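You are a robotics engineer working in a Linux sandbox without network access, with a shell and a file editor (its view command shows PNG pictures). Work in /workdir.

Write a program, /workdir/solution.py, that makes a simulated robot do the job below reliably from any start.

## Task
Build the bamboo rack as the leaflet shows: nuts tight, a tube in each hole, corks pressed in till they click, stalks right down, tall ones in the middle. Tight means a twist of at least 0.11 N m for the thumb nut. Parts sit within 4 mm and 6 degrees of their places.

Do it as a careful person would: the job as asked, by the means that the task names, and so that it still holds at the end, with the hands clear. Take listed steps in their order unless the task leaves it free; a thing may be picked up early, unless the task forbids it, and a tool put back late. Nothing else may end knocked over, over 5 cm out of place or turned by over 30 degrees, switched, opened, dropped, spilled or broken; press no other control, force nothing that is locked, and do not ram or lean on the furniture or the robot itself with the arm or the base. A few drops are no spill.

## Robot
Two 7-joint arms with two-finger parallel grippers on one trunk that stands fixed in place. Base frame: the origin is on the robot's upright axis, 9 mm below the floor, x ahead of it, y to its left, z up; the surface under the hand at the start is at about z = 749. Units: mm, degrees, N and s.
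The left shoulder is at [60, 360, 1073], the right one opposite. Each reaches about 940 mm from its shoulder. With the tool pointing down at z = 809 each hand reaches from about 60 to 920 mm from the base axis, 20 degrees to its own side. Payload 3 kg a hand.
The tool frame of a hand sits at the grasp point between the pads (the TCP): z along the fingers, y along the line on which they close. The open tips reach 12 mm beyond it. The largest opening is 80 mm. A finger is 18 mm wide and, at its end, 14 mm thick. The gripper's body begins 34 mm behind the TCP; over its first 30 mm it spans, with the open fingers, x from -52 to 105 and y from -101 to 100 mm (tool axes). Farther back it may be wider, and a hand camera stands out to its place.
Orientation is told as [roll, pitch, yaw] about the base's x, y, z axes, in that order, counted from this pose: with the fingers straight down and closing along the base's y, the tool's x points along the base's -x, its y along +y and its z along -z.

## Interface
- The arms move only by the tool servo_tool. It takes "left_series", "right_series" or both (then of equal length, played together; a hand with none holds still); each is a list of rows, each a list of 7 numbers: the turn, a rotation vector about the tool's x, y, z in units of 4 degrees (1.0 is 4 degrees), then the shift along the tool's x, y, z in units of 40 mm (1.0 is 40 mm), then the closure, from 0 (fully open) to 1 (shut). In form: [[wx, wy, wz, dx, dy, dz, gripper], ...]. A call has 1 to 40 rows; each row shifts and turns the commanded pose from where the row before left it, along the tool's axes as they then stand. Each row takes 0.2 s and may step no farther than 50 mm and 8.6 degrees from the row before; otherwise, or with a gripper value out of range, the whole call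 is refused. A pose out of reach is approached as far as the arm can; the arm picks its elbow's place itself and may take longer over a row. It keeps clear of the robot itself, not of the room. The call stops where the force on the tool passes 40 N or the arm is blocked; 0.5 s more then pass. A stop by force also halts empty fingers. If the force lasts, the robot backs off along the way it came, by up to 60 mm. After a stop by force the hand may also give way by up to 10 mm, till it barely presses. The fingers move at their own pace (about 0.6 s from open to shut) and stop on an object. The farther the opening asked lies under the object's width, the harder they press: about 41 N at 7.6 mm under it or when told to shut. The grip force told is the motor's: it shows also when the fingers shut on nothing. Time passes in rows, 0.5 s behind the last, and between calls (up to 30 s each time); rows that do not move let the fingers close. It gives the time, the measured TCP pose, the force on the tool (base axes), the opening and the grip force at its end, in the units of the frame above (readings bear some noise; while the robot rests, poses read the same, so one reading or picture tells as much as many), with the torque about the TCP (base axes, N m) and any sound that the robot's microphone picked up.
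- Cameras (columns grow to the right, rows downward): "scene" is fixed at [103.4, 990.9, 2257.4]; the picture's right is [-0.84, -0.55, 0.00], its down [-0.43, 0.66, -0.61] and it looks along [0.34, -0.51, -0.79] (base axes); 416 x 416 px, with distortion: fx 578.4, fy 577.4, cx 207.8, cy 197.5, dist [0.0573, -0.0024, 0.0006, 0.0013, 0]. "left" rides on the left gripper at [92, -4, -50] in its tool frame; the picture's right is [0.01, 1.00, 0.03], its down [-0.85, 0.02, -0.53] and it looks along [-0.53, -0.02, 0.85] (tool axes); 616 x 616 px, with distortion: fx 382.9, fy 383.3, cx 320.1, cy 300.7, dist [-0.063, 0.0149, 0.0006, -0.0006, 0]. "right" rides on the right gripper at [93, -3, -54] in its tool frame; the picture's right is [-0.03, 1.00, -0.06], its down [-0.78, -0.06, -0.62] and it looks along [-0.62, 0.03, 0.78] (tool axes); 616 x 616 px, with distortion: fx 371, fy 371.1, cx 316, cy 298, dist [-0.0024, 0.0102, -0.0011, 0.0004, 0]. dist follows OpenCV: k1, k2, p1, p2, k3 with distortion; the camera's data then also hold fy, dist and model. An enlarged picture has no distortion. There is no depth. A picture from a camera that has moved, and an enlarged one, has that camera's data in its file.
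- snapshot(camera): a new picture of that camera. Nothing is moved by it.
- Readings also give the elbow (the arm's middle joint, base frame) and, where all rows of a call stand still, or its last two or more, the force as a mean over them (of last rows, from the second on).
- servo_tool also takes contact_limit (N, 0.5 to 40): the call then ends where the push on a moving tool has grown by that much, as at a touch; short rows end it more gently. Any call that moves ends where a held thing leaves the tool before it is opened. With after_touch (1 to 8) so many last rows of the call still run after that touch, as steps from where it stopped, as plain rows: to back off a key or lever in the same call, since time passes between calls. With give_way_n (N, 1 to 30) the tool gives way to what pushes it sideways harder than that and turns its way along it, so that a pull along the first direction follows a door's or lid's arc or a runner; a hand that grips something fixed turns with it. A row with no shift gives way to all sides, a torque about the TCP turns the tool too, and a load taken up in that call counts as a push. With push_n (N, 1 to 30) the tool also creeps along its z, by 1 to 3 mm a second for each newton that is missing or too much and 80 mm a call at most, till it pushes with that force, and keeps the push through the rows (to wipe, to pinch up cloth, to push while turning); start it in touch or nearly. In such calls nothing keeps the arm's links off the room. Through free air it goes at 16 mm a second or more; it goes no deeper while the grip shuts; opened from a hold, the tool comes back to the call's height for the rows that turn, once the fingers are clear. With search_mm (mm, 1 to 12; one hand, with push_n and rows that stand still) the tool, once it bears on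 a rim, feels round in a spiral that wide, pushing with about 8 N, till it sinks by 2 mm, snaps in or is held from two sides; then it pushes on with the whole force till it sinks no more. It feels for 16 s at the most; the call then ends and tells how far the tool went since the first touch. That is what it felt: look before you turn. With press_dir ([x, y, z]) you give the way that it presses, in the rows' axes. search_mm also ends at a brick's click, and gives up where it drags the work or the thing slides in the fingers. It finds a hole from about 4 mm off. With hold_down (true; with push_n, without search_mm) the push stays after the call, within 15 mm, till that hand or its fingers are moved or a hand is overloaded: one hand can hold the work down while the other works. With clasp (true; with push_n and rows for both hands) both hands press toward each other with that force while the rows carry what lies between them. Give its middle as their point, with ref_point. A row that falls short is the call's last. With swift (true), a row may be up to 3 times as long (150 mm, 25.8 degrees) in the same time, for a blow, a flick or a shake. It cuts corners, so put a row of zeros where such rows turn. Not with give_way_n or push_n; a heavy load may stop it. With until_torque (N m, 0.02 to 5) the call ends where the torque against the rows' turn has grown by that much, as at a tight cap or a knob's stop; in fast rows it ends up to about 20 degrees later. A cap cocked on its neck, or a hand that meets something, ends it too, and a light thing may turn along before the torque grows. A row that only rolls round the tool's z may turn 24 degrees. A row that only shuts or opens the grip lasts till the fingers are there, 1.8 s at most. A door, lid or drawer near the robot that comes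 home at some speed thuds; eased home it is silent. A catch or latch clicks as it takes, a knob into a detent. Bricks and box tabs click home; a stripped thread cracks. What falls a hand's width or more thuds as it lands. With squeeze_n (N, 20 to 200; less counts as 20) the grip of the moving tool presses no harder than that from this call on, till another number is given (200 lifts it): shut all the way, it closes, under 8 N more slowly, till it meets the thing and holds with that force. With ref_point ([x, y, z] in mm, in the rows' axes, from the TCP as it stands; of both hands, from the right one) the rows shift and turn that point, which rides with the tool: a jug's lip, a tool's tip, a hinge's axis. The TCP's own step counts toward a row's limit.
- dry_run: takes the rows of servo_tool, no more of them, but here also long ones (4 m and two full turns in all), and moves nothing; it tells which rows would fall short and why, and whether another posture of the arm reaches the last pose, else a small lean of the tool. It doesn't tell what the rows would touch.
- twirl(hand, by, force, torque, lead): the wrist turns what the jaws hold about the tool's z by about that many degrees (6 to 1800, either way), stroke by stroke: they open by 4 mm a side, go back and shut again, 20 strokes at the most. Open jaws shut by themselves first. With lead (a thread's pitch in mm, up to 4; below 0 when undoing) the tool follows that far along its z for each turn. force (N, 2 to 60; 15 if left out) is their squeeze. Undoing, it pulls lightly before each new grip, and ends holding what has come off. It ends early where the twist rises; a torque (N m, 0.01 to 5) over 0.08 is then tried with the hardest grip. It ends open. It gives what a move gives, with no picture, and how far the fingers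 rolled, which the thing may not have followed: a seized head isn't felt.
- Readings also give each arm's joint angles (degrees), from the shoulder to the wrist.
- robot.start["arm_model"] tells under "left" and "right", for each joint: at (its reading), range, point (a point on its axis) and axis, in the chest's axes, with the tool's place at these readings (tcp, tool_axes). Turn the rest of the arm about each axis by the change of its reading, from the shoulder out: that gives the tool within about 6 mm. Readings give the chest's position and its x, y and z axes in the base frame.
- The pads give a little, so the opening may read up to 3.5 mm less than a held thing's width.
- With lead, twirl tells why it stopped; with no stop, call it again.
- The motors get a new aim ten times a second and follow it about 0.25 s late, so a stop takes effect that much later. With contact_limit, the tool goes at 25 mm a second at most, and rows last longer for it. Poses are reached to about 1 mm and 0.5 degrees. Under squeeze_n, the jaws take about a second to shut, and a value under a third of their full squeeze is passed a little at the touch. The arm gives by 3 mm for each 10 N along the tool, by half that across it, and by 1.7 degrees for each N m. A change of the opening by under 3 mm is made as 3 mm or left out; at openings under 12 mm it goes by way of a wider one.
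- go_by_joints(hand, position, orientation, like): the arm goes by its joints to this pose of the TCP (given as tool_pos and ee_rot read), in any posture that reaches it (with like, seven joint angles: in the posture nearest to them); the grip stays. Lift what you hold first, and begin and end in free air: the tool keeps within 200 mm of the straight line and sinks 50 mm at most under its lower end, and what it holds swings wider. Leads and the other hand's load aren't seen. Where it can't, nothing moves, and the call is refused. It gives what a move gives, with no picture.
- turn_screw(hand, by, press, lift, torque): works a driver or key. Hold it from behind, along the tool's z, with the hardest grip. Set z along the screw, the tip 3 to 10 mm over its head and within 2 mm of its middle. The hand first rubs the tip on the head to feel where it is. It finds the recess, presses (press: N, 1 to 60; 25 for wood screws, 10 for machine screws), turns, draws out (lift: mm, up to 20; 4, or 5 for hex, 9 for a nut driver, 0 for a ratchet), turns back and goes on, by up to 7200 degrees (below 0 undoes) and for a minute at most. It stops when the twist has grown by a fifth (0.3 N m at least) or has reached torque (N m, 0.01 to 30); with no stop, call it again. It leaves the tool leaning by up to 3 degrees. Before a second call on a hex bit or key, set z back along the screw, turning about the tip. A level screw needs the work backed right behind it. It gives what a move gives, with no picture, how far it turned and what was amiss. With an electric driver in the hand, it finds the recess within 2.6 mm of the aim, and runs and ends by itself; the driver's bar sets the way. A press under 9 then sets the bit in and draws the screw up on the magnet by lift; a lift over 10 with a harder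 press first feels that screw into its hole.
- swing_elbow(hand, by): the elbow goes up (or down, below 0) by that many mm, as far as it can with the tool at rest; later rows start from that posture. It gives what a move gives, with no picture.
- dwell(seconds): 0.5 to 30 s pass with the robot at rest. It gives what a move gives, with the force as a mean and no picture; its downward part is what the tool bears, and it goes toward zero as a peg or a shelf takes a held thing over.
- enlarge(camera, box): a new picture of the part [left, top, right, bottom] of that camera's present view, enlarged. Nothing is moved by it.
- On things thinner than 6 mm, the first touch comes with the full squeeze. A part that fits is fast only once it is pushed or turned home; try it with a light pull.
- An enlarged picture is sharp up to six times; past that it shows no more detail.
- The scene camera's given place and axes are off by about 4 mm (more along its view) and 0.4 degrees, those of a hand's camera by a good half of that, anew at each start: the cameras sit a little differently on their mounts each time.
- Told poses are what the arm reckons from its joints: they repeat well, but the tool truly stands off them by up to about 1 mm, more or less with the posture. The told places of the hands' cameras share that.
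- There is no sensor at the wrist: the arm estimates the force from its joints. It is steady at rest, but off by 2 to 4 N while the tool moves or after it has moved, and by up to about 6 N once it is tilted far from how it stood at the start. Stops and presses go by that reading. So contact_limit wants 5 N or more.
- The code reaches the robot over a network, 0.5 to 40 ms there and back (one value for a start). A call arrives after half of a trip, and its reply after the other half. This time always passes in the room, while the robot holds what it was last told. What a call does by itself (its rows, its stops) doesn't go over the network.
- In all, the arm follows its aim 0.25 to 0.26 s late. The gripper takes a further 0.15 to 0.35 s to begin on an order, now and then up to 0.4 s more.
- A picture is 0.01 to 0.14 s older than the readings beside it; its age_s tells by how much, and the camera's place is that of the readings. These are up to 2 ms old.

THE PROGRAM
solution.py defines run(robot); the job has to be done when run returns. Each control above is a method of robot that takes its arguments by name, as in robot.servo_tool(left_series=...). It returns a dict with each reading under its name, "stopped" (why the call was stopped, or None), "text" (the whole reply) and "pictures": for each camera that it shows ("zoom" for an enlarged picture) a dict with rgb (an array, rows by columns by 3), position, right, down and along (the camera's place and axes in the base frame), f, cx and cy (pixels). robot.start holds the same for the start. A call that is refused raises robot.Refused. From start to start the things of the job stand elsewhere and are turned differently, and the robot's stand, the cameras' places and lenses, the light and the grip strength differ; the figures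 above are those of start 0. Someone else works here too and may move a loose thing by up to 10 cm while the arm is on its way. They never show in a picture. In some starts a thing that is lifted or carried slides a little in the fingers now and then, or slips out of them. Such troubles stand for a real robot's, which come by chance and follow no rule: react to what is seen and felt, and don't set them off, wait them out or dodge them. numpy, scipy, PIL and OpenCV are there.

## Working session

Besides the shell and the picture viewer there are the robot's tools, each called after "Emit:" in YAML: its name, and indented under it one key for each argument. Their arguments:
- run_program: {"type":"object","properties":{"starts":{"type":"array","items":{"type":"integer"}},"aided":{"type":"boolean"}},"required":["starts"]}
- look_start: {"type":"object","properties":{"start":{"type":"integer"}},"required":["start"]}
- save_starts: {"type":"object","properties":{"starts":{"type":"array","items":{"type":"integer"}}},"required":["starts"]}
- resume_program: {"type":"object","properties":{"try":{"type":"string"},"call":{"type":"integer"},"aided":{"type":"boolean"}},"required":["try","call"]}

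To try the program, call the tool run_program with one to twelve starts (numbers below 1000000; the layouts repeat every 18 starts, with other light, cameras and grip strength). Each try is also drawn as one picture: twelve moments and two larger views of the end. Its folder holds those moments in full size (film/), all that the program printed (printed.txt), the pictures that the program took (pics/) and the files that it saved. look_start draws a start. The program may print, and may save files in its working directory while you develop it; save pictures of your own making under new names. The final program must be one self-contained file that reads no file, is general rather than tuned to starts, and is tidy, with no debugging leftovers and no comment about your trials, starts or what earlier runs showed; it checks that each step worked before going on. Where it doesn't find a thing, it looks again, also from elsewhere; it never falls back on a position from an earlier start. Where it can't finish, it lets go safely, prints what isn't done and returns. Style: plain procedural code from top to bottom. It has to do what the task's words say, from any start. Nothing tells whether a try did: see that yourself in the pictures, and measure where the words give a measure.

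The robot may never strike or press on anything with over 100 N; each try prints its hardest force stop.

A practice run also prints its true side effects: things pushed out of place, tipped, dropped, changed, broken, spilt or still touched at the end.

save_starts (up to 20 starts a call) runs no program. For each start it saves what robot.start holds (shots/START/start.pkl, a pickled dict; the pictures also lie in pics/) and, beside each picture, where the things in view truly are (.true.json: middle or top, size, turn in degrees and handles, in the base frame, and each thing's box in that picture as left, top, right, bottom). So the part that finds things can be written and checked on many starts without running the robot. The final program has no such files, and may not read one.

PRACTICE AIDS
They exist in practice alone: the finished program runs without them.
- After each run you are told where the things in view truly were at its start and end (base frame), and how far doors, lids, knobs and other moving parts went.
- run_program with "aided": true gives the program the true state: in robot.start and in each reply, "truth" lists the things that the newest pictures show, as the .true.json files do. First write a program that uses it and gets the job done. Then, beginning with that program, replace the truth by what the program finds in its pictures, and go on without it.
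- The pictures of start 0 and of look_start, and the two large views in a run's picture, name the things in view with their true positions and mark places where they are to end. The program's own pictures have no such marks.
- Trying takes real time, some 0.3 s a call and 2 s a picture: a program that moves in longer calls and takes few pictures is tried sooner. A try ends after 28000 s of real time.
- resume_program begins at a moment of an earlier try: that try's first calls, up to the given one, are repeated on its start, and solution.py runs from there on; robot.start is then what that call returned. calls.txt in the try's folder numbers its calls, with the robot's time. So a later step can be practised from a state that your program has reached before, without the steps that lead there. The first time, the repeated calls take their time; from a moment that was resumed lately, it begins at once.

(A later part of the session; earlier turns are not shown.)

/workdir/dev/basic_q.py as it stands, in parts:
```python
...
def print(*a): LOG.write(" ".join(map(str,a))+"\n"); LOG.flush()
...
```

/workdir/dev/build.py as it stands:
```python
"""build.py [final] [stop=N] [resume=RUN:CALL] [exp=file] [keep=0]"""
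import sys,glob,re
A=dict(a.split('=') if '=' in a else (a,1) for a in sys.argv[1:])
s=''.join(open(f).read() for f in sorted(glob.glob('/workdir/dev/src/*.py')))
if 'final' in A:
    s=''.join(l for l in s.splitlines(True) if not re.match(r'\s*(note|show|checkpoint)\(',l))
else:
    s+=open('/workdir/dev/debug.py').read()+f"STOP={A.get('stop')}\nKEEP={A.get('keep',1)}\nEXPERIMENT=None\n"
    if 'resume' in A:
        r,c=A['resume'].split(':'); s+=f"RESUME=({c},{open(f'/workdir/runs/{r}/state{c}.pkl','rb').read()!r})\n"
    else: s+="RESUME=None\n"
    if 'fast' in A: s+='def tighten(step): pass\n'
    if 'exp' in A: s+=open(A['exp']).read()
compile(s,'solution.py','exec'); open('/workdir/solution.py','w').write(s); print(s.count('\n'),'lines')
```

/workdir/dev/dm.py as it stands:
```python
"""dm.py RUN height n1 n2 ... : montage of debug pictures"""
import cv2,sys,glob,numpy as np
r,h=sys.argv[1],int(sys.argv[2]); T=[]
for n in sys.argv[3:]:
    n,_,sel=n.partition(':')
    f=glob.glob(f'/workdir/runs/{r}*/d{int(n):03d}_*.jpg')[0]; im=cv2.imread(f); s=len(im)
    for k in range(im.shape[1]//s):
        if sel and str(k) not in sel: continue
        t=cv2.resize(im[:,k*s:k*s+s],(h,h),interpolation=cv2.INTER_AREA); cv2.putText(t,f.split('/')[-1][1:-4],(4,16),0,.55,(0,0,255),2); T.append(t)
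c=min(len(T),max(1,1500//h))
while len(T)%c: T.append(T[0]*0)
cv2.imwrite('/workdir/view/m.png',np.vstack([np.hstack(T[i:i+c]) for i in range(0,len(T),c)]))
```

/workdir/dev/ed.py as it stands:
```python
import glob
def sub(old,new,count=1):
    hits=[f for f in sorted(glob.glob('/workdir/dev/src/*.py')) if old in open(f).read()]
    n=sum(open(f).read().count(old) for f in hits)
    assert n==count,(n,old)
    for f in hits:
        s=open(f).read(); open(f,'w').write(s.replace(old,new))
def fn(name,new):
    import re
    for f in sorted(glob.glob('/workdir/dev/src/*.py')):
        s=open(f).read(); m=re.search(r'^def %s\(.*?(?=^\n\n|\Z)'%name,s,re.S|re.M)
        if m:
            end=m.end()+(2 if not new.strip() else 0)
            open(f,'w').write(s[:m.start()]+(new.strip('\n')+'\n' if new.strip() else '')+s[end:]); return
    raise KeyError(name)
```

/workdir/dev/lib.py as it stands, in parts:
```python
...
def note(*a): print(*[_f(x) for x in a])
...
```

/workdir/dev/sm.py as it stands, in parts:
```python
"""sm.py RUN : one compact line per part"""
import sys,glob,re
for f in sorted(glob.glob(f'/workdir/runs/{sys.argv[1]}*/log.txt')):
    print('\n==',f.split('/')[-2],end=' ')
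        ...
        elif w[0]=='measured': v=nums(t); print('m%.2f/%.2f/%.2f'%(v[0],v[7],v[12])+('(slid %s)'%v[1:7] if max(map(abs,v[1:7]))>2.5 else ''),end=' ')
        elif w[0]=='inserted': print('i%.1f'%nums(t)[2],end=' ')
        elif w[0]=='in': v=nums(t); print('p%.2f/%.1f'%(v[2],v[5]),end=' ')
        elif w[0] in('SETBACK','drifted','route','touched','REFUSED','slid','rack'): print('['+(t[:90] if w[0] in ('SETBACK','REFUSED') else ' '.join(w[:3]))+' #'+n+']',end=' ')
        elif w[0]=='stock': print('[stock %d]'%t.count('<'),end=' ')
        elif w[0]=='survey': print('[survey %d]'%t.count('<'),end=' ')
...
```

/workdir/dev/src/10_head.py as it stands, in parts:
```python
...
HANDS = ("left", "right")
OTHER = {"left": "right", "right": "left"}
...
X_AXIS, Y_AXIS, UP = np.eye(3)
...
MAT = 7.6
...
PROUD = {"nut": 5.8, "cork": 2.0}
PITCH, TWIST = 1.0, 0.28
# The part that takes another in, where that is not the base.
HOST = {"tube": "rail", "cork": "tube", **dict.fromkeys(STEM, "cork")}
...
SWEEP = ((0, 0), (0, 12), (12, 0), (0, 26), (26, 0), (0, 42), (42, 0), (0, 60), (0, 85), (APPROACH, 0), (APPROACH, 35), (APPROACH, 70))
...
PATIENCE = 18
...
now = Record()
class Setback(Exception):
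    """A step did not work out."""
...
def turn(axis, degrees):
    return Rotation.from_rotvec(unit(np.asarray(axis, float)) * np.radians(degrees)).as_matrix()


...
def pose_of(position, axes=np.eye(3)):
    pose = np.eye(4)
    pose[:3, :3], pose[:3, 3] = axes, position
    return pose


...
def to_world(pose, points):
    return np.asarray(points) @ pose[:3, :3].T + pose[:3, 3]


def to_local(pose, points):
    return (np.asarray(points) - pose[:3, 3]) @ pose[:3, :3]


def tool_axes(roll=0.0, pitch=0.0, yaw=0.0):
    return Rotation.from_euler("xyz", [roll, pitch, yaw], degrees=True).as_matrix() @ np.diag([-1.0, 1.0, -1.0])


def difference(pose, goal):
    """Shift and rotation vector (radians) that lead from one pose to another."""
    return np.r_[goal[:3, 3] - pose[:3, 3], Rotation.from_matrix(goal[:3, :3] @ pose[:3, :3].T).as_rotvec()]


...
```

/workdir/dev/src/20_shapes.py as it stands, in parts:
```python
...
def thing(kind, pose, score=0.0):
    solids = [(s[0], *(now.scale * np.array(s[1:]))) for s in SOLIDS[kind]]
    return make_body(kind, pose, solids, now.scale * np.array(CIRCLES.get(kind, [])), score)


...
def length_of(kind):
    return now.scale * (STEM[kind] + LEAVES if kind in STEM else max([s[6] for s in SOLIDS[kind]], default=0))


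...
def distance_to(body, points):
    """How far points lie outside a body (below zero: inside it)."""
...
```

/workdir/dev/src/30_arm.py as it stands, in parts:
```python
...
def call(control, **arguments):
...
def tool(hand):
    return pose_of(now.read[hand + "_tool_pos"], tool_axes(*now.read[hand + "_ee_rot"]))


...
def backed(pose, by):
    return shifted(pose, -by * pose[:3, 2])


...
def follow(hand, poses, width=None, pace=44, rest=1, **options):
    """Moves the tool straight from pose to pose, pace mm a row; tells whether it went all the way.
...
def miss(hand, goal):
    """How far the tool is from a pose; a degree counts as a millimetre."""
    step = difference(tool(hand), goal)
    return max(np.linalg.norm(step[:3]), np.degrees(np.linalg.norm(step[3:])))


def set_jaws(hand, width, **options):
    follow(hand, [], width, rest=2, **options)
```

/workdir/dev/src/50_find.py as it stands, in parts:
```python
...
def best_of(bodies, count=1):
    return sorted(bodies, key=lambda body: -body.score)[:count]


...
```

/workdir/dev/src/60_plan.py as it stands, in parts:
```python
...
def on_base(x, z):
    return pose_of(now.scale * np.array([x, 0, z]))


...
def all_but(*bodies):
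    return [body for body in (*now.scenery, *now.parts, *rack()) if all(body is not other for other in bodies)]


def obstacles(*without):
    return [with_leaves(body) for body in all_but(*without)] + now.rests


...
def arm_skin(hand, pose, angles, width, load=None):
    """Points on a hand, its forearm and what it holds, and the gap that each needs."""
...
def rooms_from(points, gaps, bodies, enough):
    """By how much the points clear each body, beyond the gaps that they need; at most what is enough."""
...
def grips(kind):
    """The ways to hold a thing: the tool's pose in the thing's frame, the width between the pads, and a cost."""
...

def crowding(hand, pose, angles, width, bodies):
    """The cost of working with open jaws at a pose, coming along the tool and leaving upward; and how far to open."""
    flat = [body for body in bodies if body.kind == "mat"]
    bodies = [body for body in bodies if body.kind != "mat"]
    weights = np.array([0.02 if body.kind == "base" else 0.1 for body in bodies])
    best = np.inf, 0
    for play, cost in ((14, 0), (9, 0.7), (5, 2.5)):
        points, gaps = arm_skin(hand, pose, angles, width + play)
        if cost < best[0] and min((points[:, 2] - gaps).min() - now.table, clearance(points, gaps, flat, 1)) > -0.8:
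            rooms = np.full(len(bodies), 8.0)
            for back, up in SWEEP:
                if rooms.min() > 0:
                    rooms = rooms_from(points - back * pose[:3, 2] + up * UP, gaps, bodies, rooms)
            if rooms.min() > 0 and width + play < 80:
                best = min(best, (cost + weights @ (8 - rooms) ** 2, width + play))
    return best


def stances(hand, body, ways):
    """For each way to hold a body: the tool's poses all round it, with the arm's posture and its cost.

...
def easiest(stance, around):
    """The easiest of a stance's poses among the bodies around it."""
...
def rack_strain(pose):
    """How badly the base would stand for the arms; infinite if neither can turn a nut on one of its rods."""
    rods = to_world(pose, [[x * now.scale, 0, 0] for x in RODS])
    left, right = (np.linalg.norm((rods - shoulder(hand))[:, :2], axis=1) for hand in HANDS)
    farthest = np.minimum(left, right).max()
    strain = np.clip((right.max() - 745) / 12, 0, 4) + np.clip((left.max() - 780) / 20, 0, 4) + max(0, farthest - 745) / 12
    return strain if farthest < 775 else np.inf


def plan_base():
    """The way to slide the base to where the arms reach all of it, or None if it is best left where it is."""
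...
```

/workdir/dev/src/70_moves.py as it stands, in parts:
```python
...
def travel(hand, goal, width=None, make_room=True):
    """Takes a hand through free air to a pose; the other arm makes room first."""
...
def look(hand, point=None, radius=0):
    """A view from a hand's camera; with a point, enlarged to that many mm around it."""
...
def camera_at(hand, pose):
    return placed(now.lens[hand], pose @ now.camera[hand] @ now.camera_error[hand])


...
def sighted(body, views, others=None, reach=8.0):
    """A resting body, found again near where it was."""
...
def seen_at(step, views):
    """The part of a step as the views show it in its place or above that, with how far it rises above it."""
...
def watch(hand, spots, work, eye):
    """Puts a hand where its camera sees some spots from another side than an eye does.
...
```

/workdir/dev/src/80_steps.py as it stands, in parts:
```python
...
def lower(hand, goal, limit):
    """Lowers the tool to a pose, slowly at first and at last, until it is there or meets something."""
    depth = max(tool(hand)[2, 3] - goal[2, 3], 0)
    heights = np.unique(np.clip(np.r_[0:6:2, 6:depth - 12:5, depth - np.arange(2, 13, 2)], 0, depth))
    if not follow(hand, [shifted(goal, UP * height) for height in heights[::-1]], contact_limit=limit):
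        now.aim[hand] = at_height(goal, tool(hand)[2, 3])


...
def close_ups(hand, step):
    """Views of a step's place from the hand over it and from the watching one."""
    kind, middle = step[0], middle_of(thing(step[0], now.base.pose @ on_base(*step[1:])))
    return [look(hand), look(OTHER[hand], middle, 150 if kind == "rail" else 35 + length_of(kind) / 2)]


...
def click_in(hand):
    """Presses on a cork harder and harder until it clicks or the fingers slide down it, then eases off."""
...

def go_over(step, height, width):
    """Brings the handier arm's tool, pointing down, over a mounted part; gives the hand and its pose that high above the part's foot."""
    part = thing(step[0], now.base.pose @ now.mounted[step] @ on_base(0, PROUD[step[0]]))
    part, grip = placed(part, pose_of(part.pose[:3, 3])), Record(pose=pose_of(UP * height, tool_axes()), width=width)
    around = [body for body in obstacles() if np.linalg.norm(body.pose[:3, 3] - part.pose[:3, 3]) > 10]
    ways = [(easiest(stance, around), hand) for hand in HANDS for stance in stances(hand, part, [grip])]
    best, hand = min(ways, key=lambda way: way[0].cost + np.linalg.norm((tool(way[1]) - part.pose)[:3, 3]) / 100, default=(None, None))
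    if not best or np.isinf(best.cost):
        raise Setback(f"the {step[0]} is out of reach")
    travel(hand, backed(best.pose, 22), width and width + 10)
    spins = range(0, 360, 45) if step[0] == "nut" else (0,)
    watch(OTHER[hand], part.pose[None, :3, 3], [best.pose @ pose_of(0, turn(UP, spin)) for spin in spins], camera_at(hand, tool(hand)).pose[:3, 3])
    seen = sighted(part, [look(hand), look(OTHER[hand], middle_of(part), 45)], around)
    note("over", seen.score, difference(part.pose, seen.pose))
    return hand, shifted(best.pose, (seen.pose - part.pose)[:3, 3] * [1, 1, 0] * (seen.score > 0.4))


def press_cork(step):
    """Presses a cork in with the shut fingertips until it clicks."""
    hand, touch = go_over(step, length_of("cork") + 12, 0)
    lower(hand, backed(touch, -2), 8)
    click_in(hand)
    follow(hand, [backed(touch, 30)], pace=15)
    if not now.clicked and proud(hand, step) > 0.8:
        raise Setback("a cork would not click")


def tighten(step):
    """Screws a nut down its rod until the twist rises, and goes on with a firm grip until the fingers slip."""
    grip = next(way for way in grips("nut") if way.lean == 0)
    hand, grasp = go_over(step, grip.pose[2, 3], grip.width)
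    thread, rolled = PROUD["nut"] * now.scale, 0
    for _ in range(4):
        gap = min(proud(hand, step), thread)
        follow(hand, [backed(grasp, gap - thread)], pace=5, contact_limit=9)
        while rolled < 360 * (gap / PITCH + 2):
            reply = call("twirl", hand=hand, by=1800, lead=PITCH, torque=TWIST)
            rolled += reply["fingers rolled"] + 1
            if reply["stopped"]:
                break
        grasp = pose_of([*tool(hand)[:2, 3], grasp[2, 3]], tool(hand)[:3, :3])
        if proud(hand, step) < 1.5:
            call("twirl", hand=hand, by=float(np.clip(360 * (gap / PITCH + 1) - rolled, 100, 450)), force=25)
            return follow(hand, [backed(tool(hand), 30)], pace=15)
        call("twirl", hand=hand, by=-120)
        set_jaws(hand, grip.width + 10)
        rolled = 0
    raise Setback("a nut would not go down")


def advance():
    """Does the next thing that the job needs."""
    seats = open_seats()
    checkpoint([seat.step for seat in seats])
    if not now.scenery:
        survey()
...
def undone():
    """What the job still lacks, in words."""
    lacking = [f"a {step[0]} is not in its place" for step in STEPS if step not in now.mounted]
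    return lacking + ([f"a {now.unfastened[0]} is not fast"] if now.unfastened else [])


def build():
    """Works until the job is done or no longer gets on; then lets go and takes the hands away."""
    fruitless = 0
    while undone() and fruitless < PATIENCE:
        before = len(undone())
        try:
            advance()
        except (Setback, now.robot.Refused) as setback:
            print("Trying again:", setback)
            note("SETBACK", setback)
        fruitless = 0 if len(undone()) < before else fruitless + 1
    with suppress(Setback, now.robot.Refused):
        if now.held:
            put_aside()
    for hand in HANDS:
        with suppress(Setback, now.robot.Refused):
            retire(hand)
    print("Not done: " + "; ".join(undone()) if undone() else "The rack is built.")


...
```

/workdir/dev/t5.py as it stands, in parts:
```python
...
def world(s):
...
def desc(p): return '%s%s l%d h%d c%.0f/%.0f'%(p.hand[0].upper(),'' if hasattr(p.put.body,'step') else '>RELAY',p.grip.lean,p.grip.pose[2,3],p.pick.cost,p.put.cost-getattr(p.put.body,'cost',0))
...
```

```bash
cd /workdir/dev; cat > _e.py <<'E'
from ed import *
fn('proud','''
def inspect(hand, step):
    """Where a mounted part stands and how far it rises above its place; it no longer counts as mounted if it has gone."""
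    seen = seen_at(step, close_ups(hand, step))
    if seen.rise > PROUD[step[0]] + 4:
        del now.mounted[step]
        now.unfastened, now.unsure = None, True
        raise Setback(f"a {step[0]} has left its place")
    return seen
''')
fn('go_over','''
def go_over(step, height, width):
    """Brings the handier tool, pointing down, over a mounted part, for work that high above its foot; gives the hand."""
    part = thing(step[0], pose_of((now.base.pose @ now.mounted[step] @ on_base(0, PROUD[step[0]]))[:3, 3]))
    grip = Record(pose=pose_of(UP * height, tool_axes()), width=width)
    around = [body for body in obstacles() if np.linalg.norm(body.pose[:3, 3] - part.pose[:3, 3]) > 10]
    ways = [(easiest(stance, around), hand) for hand in HANDS for stance in stances(hand, part, [grip])]
    ways = [(way.cost + miss(hand, way.pose) / 100, hand, way.pose) for way, hand in ways if way.cost < np.inf]
    if not ways:
        now.unsure = True
        raise Setback(f"a {step[0]} is out of reach")
    _, hand, pose = min(ways)
    travel(hand, backed(pose, 22), width and width + 10)
    work = [pose @ pose_of(0, turn(UP, spin)) for spin in (range(0, 360, 45) if step[0] == "nut" else (0,))]
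    watch(OTHER[hand], part.pose[None, :3, 3], work, camera_at(hand, tool(hand)).pose[:3, 3])
    return hand


def upright_over(hand, part, height):
    """The tool's pose, turned as it is and pointing straight down, at a height above a part's foot."""
    return pose_of(part.pose[:3, 3] + UP * height, tool_axes(yaw=now.read[hand + "_ee_rot"][2]))
''')
fn('press_cork','''
def press_cork(step):
    """Presses a cork in with the shut fingertips until it clicks."""
    height = length_of("cork") + 12
    hand, now.clicked = go_over(step, height, 0), False
    touch = upright_over(hand, inspect(hand, step), height)
    lower(hand, backed(touch, -2), 8)
    click_in(hand)
    follow(hand, [backed(touch, 30)], pace=15)
    if not now.clicked and inspect(hand, step).rise > 1:
        raise Setback("a cork would not click")


def track_rack(hand, step):
    """Takes a hand off a nut and finds the rack again; gives the angle by which the rack has turned along with the nut."""
    set_jaws(hand, 34)
    follow(hand, [backed(tool(hand), 24)], pace=12)
    views, start = [look(hand), look(OTHER[hand])], now.base.pose
    guesses = [start @ on_base(step[1], 0) @ pose_of(0, turn(UP, -angle)) @ on_base(-step[1], 0) for angle in (0, 7, 14)]
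    base = best_of([sighted(thing("base", guess), views, all_but(now.base), 12) for guess in guesses])[0]
    note("tracked", base.score, difference(start, base.pose)[[0, 1, 5]] * [1, 1, 57])
    if base.score < 0.45:
        now.unsure = True
        raise Setback("the rack has moved")
    now.base = base
    return -np.degrees(difference(start, base.pose)[5])


def wrench(hand):
    """Turns a seated nut on by a few small steps with the hardest grip; gives how often it was felt to be tight."""
    set_jaws(hand, 0, squeeze_n=200)
    felt = 0
    for _ in range(5):
        if felt < 2:
            follow(hand, [now.aim[hand] @ pose_of(0, turn(UP, 3.5))])
            felt += now.read[hand + "_wrist_torque"][2] > TWIST
    return felt
''')
fn('tighten','''
def tighten(step):
    """Twirls a nut down its rod with a light grip, then wrenches it until it is felt to be tight or takes the rack along."""
    grip = next(way for way in grips("nut") if way.lean == 0)
    hand, caught, felt = go_over(step, grip.pose[2, 3], grip.width), False, 0
    for _ in range(12):
        nut = inspect(hand, step)
        follow(hand, [backed(upright_over(hand, nut, grip.pose[2, 3]), way) for way in (15, 0)], pace=5, contact_limit=9)
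        if caught and nut.rise < 2.5:
            felt, caught = felt + wrench(hand), False
            if track_rack(hand, step) > 2.5 or felt >= 2:
                return
            continue
        if caught and nut.rise > 4:
            call("twirl", hand=hand, by=-120, torque=0.08)
        caught = call("twirl", hand=hand, by=1800, lead=PITCH, torque=0.08)["stopped"]
        track_rack(hand, step)
    raise Setback("a nut would not go tight")
''')
sub('''PITCH, TWIST = 1.0, 0.28
''','''# The thread's pitch, and the twist (N m) that the wrist must read for a nut to be tight despite the reading's error.
PITCH, TWIST = 1.0, 0.23
''')
fn('crowding','''
def crowding(hand, pose, angles, width, bodies):
    """The cost of working with open jaws at a pose, coming along the tool and leaving upward; and how far to open."""
    mats = [body for body in bodies if body.kind == "mat"]
    bodies = [body for body in bodies if body.kind != "mat"]
    weights = np.array([0.02 if body.kind == "base" else 0.1 for body in bodies])
    best = np.inf, 0
    for play, cost in ((14, 0), (9, 0.7), (5, 2.5)):
        points, gaps = arm_skin(hand, pose, angles, width + play)
        heights = points[:, 2] - gaps + 0.8 - now.table
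        beside = min([distance_to(mat, points[heights < MAT * now.scale]).min(initial=6) for mat in mats], default=6)
        if cost < best[0] and heights.min() > 0 and beside > 0.3 and width + play < 80:
            rooms = np.full(len(bodies), 8.0)
            for back, up in SWEEP:
                if rooms.min() > 0:
                    rooms = rooms_from(points - back * pose[:3, 2] + up * UP, gaps, bodies, rooms)
            if rooms.min() > 0:
                best = min(best, (cost + weights @ (8 - rooms) ** 2 + 0.15 * (6 - beside) ** 2, width + play))
    return best
''')
sub('''        beside = min([distance_to(mat, points[heights < MAT * now.scale]).min(initial=6) for mat in mats], default=6)
''','''        low = points[heights < MAT * now.scale] * [1, 1, 0] + UP * (now.table + 3)
        beside = min([distance_to(mat, low).min(initial=6) for mat in mats], default=6)
''')
sub('''    return strain if farthest < 775 else np.inf''','''    brink = max(0, 100 - to_local(now.table_edge, rods)[:, 0].min()) / 30
    return strain + brink if farthest < 775 else np.inf''')
sub('''    fruitless = 0
    while undone() and fruitless < PATIENCE:
        before = len(undone())
''','''    fruitless, fewest = 0, len(undone())
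    while undone() and fruitless < PATIENCE:
''')
sub('''        fruitless = 0 if len(undone()) < before else fruitless + 1
''','''        fruitless, fewest = (0, len(undone())) if len(undone()) < fewest else (fruitless + 1, fewest)
''')
E
python3 _e.py; python3 - <<'E'
s=open('/workdir/dev/sm.py').read()
s=s.replace("        elif w[0]=='stock'","        elif w[0]=='tracked': v=nums(t); print('T%.2f'%v[0]+('(%.0f,%.0f,%.1f)'%tuple(v[1:4]) if max(map(abs,v[1:4]))>2 else ''),end=' ')\n        elif w[0]=='twist': print('q%.2f'%nums(t)[0],end=' ')\n        elif w[0]=='stock'")
s=s.replace("elif w[0] in('SETBACK','drifted',","elif w[0]=='drifted': print('~',end=' ')\n        elif w[0]=='inserted' and 0: pass\n        elif w[0] in('SETBACK',")
s=s.replace("print('i%.1f'%nums(t)[2],end=' ')","print('i%.1f'%nums(t)[2]+('#'+n if nums(t)[2]>2.7 or jam else ''),end=' '); jam=nums(t)[2]>2.7").replace("import sys,glob,re","import sys,glob,re\njam=0")
open('/workdir/dev/sm.py','w').write(s)
E
python3 - <<'E'
from ed import *
sub('''            felt += now.read[hand + "_wrist_torque"][2] > TWIST
''','''            felt += now.read[hand + "_wrist_torque"][2] > TWIST
            note("twist", float(now.read[hand + "_wrist_torque"][2]))
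''')
E
cat > t8.py <<'E'
from t5 import *
for s in map(int,sys.argv[1:]):
    world(s); a=rack_strain(now.base.pose); p=plan_base(); P=p.put.body.pose if p else now.base.pose
    print(s,'%.1f'%a,np.round(difference(now.base.pose,P)[[0,1,5]]*[1,1,57.3]),p and desc(p),'%.1f'%rack_strain(P),'edge %.0f'%to_local(now.table_edge,to_world(P,[[-112,0,0],[112,0,0]]))[:,0].min())
E
(python3 t8.py 0 1 2 3 4 5 6 7 8 > /tmp/a.txt &  python3 t8.py 9 10 11 12 13 14 15 16 17 > /tmp/b.txt; wait); cat /tmp/a.txt /tmp/b.txt
```

```text
0 inf [-30. -30. -40.] R>RELAY l0 h25 c9/9 0.7 edge 81
1 inf [-60.  30. -40.] R>RELAY l0 h25 c9/9 0.6 edge 87
2 inf [-75.  15.  60.] L>RELAY l0 h25 c9/8 1.5 edge 57
3 5.4 [-30.   0.  40.] L>RELAY l0 h25 c8/8 0.4 edge 89
4 inf [-45. -30. -30.] R>RELAY l0 h25 c10/9 1.2 edge 76
5 6.5 [0. 0. 0.] None 6.5 edge 177
6 inf [-60.  15.  60.] R>RELAY l0 h25 c8/8 0.5 edge 101
7 4.8 [-15. -15.  20.] L>RELAY l0 h25 c8/8 0.4 edge 88
8 6.5 [ 0.  0. 20.] L>RELAY l0 h25 c8/8 4.1 edge 113
9 inf [-60.  30. -60.] L>RELAY l0 h25 c8/8 0.1 edge 97
10 inf [-45. -60.  20.] R>RELAY l0 h25 c8/8 0.0 edge 108
11 inf [-105.    0.  -90.] R>RELAY l0 h25 c12/9 1.9 edge 53
12 inf [-45.  45.  70.] L>RELAY l0 h25 c10/8 0.1 edge 110
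13 inf [-105.   30.  -30.] R>RELAY l0 h25 c9/8 0.0 edge 109
14 5.7 [-15.   0. -30.] L>RELAY l0 h25 c8/8 0.1 edge 97
15 inf [-30.   0.  30.] L>RELAY l0 h25 c9/8 4.0 edge 108
16 5.5 [-45. -15. -80.] R>RELAY l0 h25 c10/9 1.7 edge 65
17 inf [-105.    0.   90.] L>RELAY l0 h25 c10/8 0.3 edge 92
```

```bash
cd /workdir/dev; python3 build.py
```

```text
1961 lines
```

Emit:
run_program:
  starts: [38,41,43]

```text
start 38: the program ran to its end; ended at 1394 s after 609 calls; force stops 0; side effects: none; picture: runs/026_start38/film.png
truly, at the start (base frame, mm): rack base middle [732.0, -4.0, 789.0], turned -134.0 degrees; brass sleeve middle [694.0, 196.0, 775.0], turned 107.0 degrees; brass sleeve middle [786.0, 385.0, 775.0], turned -28.0 degrees; tube rail middle [812.0, 273.0, 765.0], turned -105.0 degrees; glass tube middle [931.0, 437.0, 756.0], turned 166.0 degrees; glass tube middle [961.0, 319.0, 800.0], turned 46.0 degrees; glass tube middle [890.0, 221.0, 800.0], turned -30.0 degrees; glass tube middle [837.0, 159.0, 800.0], turned 106.0 degrees; short bamboo stalk middle [768.0, -240.0, 841.0], turned -109.0 degrees; tall bamboo stalk middle [672.0, -221.0, 757.0], turned 39.0 degrees; tall bamboo stalk middle [711.0, -463.0, 758.0], turned -161.0 degrees; short bamboo stalk middle [744.0, -408.0, 841.0], turned -13.0 degrees; thumb nut middle [594.0, -285.0, 757.0], turned 38.0 degrees; thumb nut middle [534.0, -331.0, 749.0], turned -17.0 degrees; cork middle [727.0, -257.0, 761.0], turned 168.0 degrees; cork middle [661.0, -274.0, 761.0], turned 68.0 degrees
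truly, at the end (base frame, mm): rack base middle [658.0, 11.0, 789.0], turned -75.0 degrees; brass sleeve middle [689.0, -101.0, 789.0], turned -64.0 degrees; tube rail middle [659.0, 10.0, 818.0], turned 105.0 degrees; glass tube middle [679.0, -64.0, 804.0], turned 119.0 degrees; glass tube middle [665.0, -16.0, 804.0], turned 105.0 degrees; glass tube middle [651.0, 34.0, 804.0], turned -49.0 degrees; glass tube middle [638.0, 85.0, 804.0], turned 86.0 degrees; short bamboo stalk middle [638.0, 85.0, 849.0], turned -78.0 degrees; tall bamboo stalk middle [651.0, 33.0, 866.0], turned -58.0 degrees; tall bamboo stalk middle [665.0, -15.0, 866.0], turned 87.0 degrees; short bamboo stalk middle [679.0, -65.0, 849.0], turned 26.0 degrees; thumb nut middle [689.0, -101.0, 829.0], turned 137.0 degrees; thumb nut middle [627.0, 122.0, 829.0], turned 133.0 degrees; cork middle [679.0, -64.0, 855.0], turned -173.0 degrees; cork middle [665.0, -16.0, 855.0], turned 128.0 degrees; cork middle [651.0, 34.0, 855.0], turned -7.0 degrees
The rack is built.

start 41: the program ran to its end; ended at 1376 s after 583 calls; force stops 0; side effects: none; picture: runs/026_start41/film.png
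truly, at the start (base frame, mm): rack base middle [743.0, 208.0, 781.0], turned -62.0 degrees; brass sleeve middle [708.0, 503.0, 768.0], turned 7.0 degrees; brass sleeve middle [540.0, 405.0, 768.0], turned 169.0 degrees; tube rail middle [650.0, 494.0, 759.0], turned -92.0 degrees; glass tube middle [859.0, 592.0, 750.0], turned 87.0 degrees; glass tube middle [735.0, 519.0, 792.0], turned 61.0 degrees; glass tube middle [819.0, 537.0, 784.0], turned 44.0 degrees; glass tube middle [831.0, 475.0, 784.0], turned 1.0 degrees; short bamboo stalk middle [846.0, -55.0, 752.0], turned -151.0 degrees; tall bamboo stalk middle [831.0, -127.0, 846.0], turned 30.0 degrees; tall bamboo stalk middle [828.0, -243.0, 846.0], turned 62.0 degrees; short bamboo stalk middle [811.0, -195.0, 830.0], turned -112.0 degrees; thumb nut middle [685.0, -35.0, 751.0], turned -138.0 degrees; thumb nut middle [675.0, -181.0, 751.0], turned 30.0 degrees; cork middle [775.0, -50.0, 755.0], turned 95.0 degrees; cork middle [772.0, -102.0, 755.0], turned 60.0 degrees
truly, at the end (base frame, mm): rack base middle [739.0, 212.0, 781.0], turned -63.0 degrees; brass sleeve middle [788.0, 116.0, 781.0], turned -133.0 degrees; brass sleeve middle [690.0, 309.0, 781.0], turned 147.0 degrees; tube rail middle [738.0, 212.0, 809.0], turned -63.0 degrees; glass tube middle [771.0, 148.0, 795.0], turned -115.0 degrees; glass tube middle [706.0, 277.0, 795.0], turned 29.0 degrees; glass tube middle [750.0, 192.0, 795.0], turned 14.0 degrees; glass tube middle [728.0, 234.0, 795.0], turned -28.0 degrees; short bamboo stalk middle [771.0, 149.0, 838.0], turned 142.0 degrees; tall bamboo stalk middle [750.0, 192.0, 854.0], turned 51.0 degrees; tall bamboo stalk middle [728.0, 234.0, 854.0], turned 42.0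 degrees; short bamboo stalk middle [706.0, 277.0, 838.0], turned 127.0 degrees; thumb nut middle [689.0, 310.0, 819.0], turned -145.0 degrees; thumb nut middle [788.0, 115.0, 819.0], turned 38.0 degrees; cork middle [706.0, 277.0, 843.0], turned 126.0 degrees; cork middle [728.0, 234.0, 843.0], turned 101.0 degrees
solution.py:1718: UserWarning: Gimbal lock detected. Setting third angle to zero since it is not possible to uniquely determine all angles.
  travel(hand, shifted(put.pose, UP * (depth + HOVER)))
The rack is built.

start 43: the program ran to its end; ended at 1276 s after 665 calls; force stops 0; side effects: none; picture: runs/026_start43/film.png
truly, at the start (base frame, mm): rack base middle [630.0, 61.0, 789.0], turned 83.0 degrees; brass sleeve middle [783.0, 239.0, 767.0], turned -77.0 degrees; brass sleeve middle [602.0, 253.0, 775.0], turned 22.0 degrees; tube rail middle [610.0, 360.0, 765.0], turned -70.0 degrees; glass tube middle [750.0, 522.0, 792.0], turned 111.0 degrees; glass tube middle [698.0, 431.0, 800.0], turned -30.0 degrees; glass tube middle [763.0, 398.0, 800.0], turned 48.0 degrees; glass tube middle [776.0, 304.0, 800.0], turned 140.0 degrees; short bamboo stalk middle [803.0, -217.0, 841.0], turned 119.0 degrees; tall bamboo stalk middle [825.0, -164.0, 858.0], turned 38.0 degrees; tall bamboo stalk middle [920.0, -343.0, 754.0], turned 156.0 degrees; short bamboo stalk middle [843.0, -248.0, 841.0], turned 166.0 degrees; thumb nut middle [602.0, -159.0, 752.0], turned -88.0 degrees; thumb nut middle [644.0, -314.0, 757.0], turned -179.0 degrees; cork middle [687.0, -140.0, 761.0], turned -88.0 degrees; cork middle [756.0, -192.0, 761.0], turned -25.0 degrees
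truly, at the end (base frame, mm): rack base middle [630.0, 36.0, 789.0], turned 103.0 degrees; brass sleeve middle [657.0, -78.0, 789.0], turned -76.0 degrees; brass sleeve middle [603.0, 149.0, 789.0], turned 19.0 degrees; tube rail middle [630.0, 35.0, 819.0], turned -77.0 degrees; glass tube middle [750.0, 522.0, 792.0], turned 111.0 degrees; glass tube middle [698.0, 431.0, 800.0], turned -30.0 degrees; glass tube middle [763.0, 398.0, 800.0], turned 48.0 degrees; glass tube middle [776.0, 304.0, 800.0], turned 140.0 degrees; short bamboo stalk middle [803.0, -217.0, 841.0], turned 119.0 degrees; tall bamboo stalk middle [824.0, -163.0, 858.0], turned 38.0 degrees; tall bamboo stalk middle [920.0, -343.0, 754.0], turned 156.0 degrees; short bamboo stalk middle [843.0, -248.0, 841.0], turned 166.0 degrees; thumb nut middle [602.0, -159.0, 752.0], turned -88.0 degrees; thumb nut middle [603.0, 149.0, 830.0], turned -6.0 degrees; cork middle [687.0, -140.0, 761.0], turned -88.0 degrees; cork middle [756.0, -192.0, 761.0], turned -25.0 degrees
Trying again: the nut is not where it was
Trying again: the nut is not where it was
Trying again: the nut is not where it was
Trying again: the nut is not where it was
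Trying again: the nut is not where it was
Trying again: the nut is not where it was
Trying again: the nut is not where it was
Trying again: the nut is not where it was
Trying again: the nut is not where it was
Not done: a nut is not in its place; a tube is not in its place; a tube is not in its place; a tube is not in its place; a tube is not in its place; a cork is not in its place; a cork is not in its place; a cork is not in its place; a cork is not in its place; a short stalk is not in its place; a short stalk is not in its place; a tall stalk is not in its place; a tall stalk is not in its place
```

```bash
cd /workdir; (cd dev; python3 build.py final; cp ../solution.py ../good_026.py); python3 dev/sm.py 026 | cut -c1-420 | sed -E 's/ m(0\.[5-9][0-9]\/0\.[4-9][0-9]\/0\.[4-9][0-9]) / /; s/ s0\.[6-9][0-9] / /'; grep -E "pic .* pick|sighted nut" runs/026_start43/log.txt | tail -4
```

```text
1878 lines

== 026_start38 [survey 29] [slid 0.82 [1.22 #56] 
#56 sleeve L l0 h43 i0.5 p0.89/0.8 
#77 sleeve L l0 h43 i58.4#94 i0.4#96 p0.89/0.0 
#100 rail L l0 h7 i0.6 p0.89/0.4 
#124 nut R l0 h14 i0.9 p0.68/6.5 p0.60/6.1 tw1010 T0.75 p0.60/3.6 tw900 T0.71 p0.66/1.2 tw101! T0.68 p0.63/1.0 q0.10 q0.22 q0.05 q0.08 q0.37 T0.67 p0.63/1.0 tw1! T0.67 p0.68/1.1 q0.30 q0.11 q0.30 T0.69 
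#203 nut R l0 h14 i0.3 p0.70/5.7 p0.54/6.3 tw1020 T0.80 p0.66/3.7 tw900 T0.83 p0.62/1.2 tw101! T0.75 p0.50/0.5 q0.17 q0.15 q0.15 q0.27 q0.17 T0.73 p0.47/0.5 tw0! T0.74 p0.39/0.4 q0.30 q0.10 q0.18 q0.38 T0.78 
#281 tube L l0 h89 i-0.6 p0.77/-0.9 
#302 tube L l-15 h89 s0.59 i0.2 p0.71/-0.9 
#323 tube L l45 h88 i-1.0 p0.88/-1.0 
#344 tube L l135 h47 RELAY [touched 1.27 #349] 
#358 tube L l90 h86 RELAY s0.83(3,2) 
#371 tube R l0 h89 ~ i-1.4 p0.73/-1.5 
#394 cork R l0 h21 ~ m0.49/0.58/0.62 i-0.3 <snap #419> p0.84/0.7 
#424 cork R l0 h21 m0.41/0.54/0.61 i0.0 <snap #443> p0.76/0.6 
#448 cork R l0 h21 m0.40/0.56/0.55 i0.1 <snap #467> p0.77/0.3 
#472 short stalk R l90 h122 RELAY 
#484 cork R l0 h21 i-0.5 <snap #505> p0.83/0.2 
#510 short stalk R l90 h122 s0.84(-2,2) i-0.4 p0.63/-1.7 
#534 tall stalk R l90 h125 i0.4 p0.61/-2.5 
#555 short stalk R l75 h123 ~ i1.4 p0.64/0.6 
#578 tall stalk R l90 h156 s0.79(1,-2) ~ i0.4 p0.65/-1.4 ~ 
END real 1703 sim 1394

== 026_start41 [survey 29] 
#46 sleeve L l0 h40 i0.5 p0.81/0.8 
#65 sleeve L l30 h40 ~ i0.4 p0.86/1.0 
#91 rail L l0 h7 ~ i6.8#113 i0.2#115 p0.85/0.1 
#119 nut L l0 h14 ~ i0.7 p0.65/6.4 p0.62/6.3 tw940 T0.92 p0.38/3.6 tw900 T0.91 p0.48/1.3 tw327! T0.91 p0.51/0.6 q-0.01 q-0.03 q0.12 q0.11 q0.17 T0.91 p0.62/0.7 tw0! T0.91 p0.57/0.7 q0.36 q0.38 T0.91 
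#199 nut L l-15 h16 i0.7 p0.65/6.5 p0.69/6.5 tw920 T0.90 p0.62/3.9 tw900 T0.89 p0.59/1.5 tw324! T0.91 p0.59/0.8 q0.17 q0.24 q0.25 T0.90 
#259 tube L l0 h84 i-0.6 p0.73/-0.5 
#278 tube L l0 h84 s0.58 i-0.7 p0.73/-0.7 
#295 tube L l0 h84 i-0.8 p0.72/-0.8 
#314 tube L l-90 h11 RELAY 
#328 tube R l-45 h83 s0.90(-6,1) i-0.1 p0.73/-0.7 
#349 cork L l-15 h23 i0.1 <snap #370> p0.77/0.4 
#375 cork L l-30 h24 i3.9#392 i-0.2#395 <snap #399> p0.83/0.4 
#404 cork R l60 h23 i0.3 <snap #430> p0.79/0.3 
#435 short stalk R l90 h115 RELAY ~ 
#450 cork R l45 h24 i0.6 <snap #472> p0.81/0.1 
#477 short stalk L l-75 h115 s0.75(2,2) i0.2 p0.64/-2.9 
#501 tall stalk R l60 h148 i0.3 p0.66/-2.1 
#523 tall stalk R l-45 h149 i0.2 p0.61/-2.2 
#543 short stalk L l-45 h117 RELAY s0.78(2,-1) 
#557 short stalk L l90 h115 ~ i-0.1 p0.52/-1.5 
END real 1695 sim 1376

== 026_start43 [survey 28] [slid 0.84 [0.9 #56] 
#56 sleeve L l0 h43 i58.7#71 i-0.7#73 p0.80/-0.1 
#77 sleeve L l0 h43 i-0.0 p0.86/0.6 
#98 rail L l0 h7 i0.4 p0.85/0.7 
#122 nut R l0 h14 i0.6 p0.33/9.8 [rack 0.8 <[631.5 #183] p0.58/7.6 [stock 12] p0.54/6.7 tw950 T0.85(-0,2,0.0) p0.67/3.6 tw900 T0.83 p0.64/1.2 tw507! T0.82 p0.63/0.7 q0.05 q0.10 q0.10 q0.06 q0.17 T0.84 p0.56/0.4 tw1! T0.80 p0.51/0.2 q0.13 q0.12 q0.30 q0.08 q0.04 T0.82 p0.57/-0.1 tw1! T0.85 p0.59/0.8 q-0.01 q0.24 q-0.07 q0.04 q-0.02 T0.82 
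#266 nut R l-45 h17 ~ s0.05(2,-3) [SETBACK the nut is not where it was #271] [rack 0.83 <[629.8 #311] [stock 12] 
#311 nut R l-45 h17 s0.07(2,-4) [SETBACK the nut is not where it was #314] ~ [rack 0.83 <[630 #356] [stock 12] 
#356 nut R l-45 h17 s0.08(2,-3) [SETBACK the nut is not where it was #359] [rack 0.84 <[629.9 #399] [stock 12] 
#399 nut R l-45 h17 s0.05(1,-3) [SETBACK the nut is not where it was #402] ~ [rack 0.83 <[629.8 #444] [stock 12] 
#444 nut R l-45 h17 s0.08(1,-3) [SETBACK the nut is not where it was #447] ~ [rack 0.84 <[629.9 #489] [stock 12] 
#489 nut R l-45 h17 s0.08(2,-5) [SETBACK the nut is not where it was #492] [rack 0.82 <[629.8 #532] [stock 12] 
#532 nut R l-45 h17 s0.08(2,-4) [SETBACK the nut is not where it was #535] [rack 0.83 <[629.9 #575] [stock 12] 
#575 nut R l-45 h17 s0.06(3,-0) [SETBACK the nut is not where it was #578] ~ [rack 0.83 <[629.9 #620] [stock 12] 
#620 nut R l-45 h17 s0.09(2,-3) [SETBACK the nut is not where it was #623] [rack 0.83 <[629.9 #663] [stock 12] 
END real 1357 sim 1276
1223  1128 #578 sighted nut 0.06 [3.27 -0.13 -0 -0 -0 -0.05]
1223  1128 #578 pic 39 pick
1290  1204 #623 sighted nut 0.09 [1.66 -2.65 -0 -0 0 -0.04]
1290  1204 #623 pic 41 pick
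```

```bash
cd /workdir/dev; grep -E " (survey|stock) " ../runs/026_start43/log.txt | head -3 | sed -E 's/\[(mat|leaflet|tube holder|stalk holder|rail|sleeve|base|tube) <[^>]*> [0-9.]*\]//g' | cut -c1-900; grep " pic " ../runs/026_start43/log.txt | awk '{printf "%s:%s ",$5,$6}'; python3 dm.py 026_start43 616 25 13:0,1 1:0
```

```text
 171    64 #46 survey 1.03 742.5 [            [short stalk <[802.8 -216 751.4] z[0 -0.01 1] x0> 0.66] [tall stalk <[823 -162.9 750.8] z[0.01 -0.01 1] x0> 0.65] [short stalk <[842.9 -248.4 751.6] z[0 0.01 1] x0> 0.49] [tall stalk <[872.9 -440.9 749] z[0.42 0.91 0.05] x-23> 0.45]    [cork <[686.3 -140.4 751.1] z[0 0 1] x0> 0.84] [cork <[754.9 -191.8 750.7] z[0 0 1] x0> 0.84] [cork <[689.6 -233.7 750.9] z[0 0 1] x0> 0.83] [cork <[756.4 -346.9 750.6] z[0 0 1] x0> 0.78]   [nut <[643.4 -314.8 751] z[0 0 1] x0> 0.7] [nut <[433.2 -588.2 753] z[0.97 -0.25 -0.01] x172> 0.61] ]
 393   306 #183 stock [[short stalk <[802.7 -215.9 751.4] z[0 -0.01 1] x0> 0.66] [tall stalk <[823 -162.5 750.8] z[0.01 -0.01 1] x0> 0.65] [short stalk <[843.2 -248.5 751.7] z[0 0.01 1] x0> 0.65] [tall stalk <[872.5 -441.9 748.8] z[0.42 0.91 0.05] x-23> 0.54]    [cork <[686.3 -140.3 750.6] z[0 0 1] x0> 0.78] [cork <[754.9 -191.9 750.5] z[0 0 1] x0> 0.82] [cork <[689.7 -233.6 750.4] z[0 0 1] x0> 0.81] [cork <[756.5 -347.1 750.3] z[0 0 1] x0> 0.77] [nut <[434.8 -588.9 753] z[0.97 -0.23 -0.01] x173> 0.69]]
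 806   673 #311 stock [[short stalk <[802.7 -216 751.4] z[0 -0.01 1] x0> 0.66] [tall stalk <[823.1 -162.7 751] z[0.01 -0.01 1] x0> 0.66] [short stalk <[843.1 -248.6 751.7] z[0 0.01 1] x0> 0.64] [tall stalk <[872.8 -442.2 748.6] z[0.42 0.91 0.05] x-23> 0.55]    [cork <[686.3 -140.4 750.4] z[0 0 1] x0> 0.78] [cork <[754.9 -191.9 750.3] z[0 0 1] x0> 0.82] [cork <[689.7 -233.9 750.2] z[0 0 1] x0> 0.81] [cork <[756.6 -347.1 750.1] z[0 0 1] x0> 0.76] [nut <[434.9 -585.9 753] z[0.97 -0.25 -0.01] x172> 0.59]]
1:survey 2:pick 3:pick 4:align 5:check 6:pick 7:align 8:check 9:pick 10:align 11:check 12:pick 13:align 14:check 15:check 16:stock 17:check 18:check 19:check 20:check 21:check 22:check 23:check 24:check 25:pick 26:stock 27:pick 28:stock 29:pick 30:stock 31:pick 32:stock 33:pick 34:stock 35:pick 36:stock 37:pick 38:stock 39:pick 40:stock 41:pick 42:stock 
```

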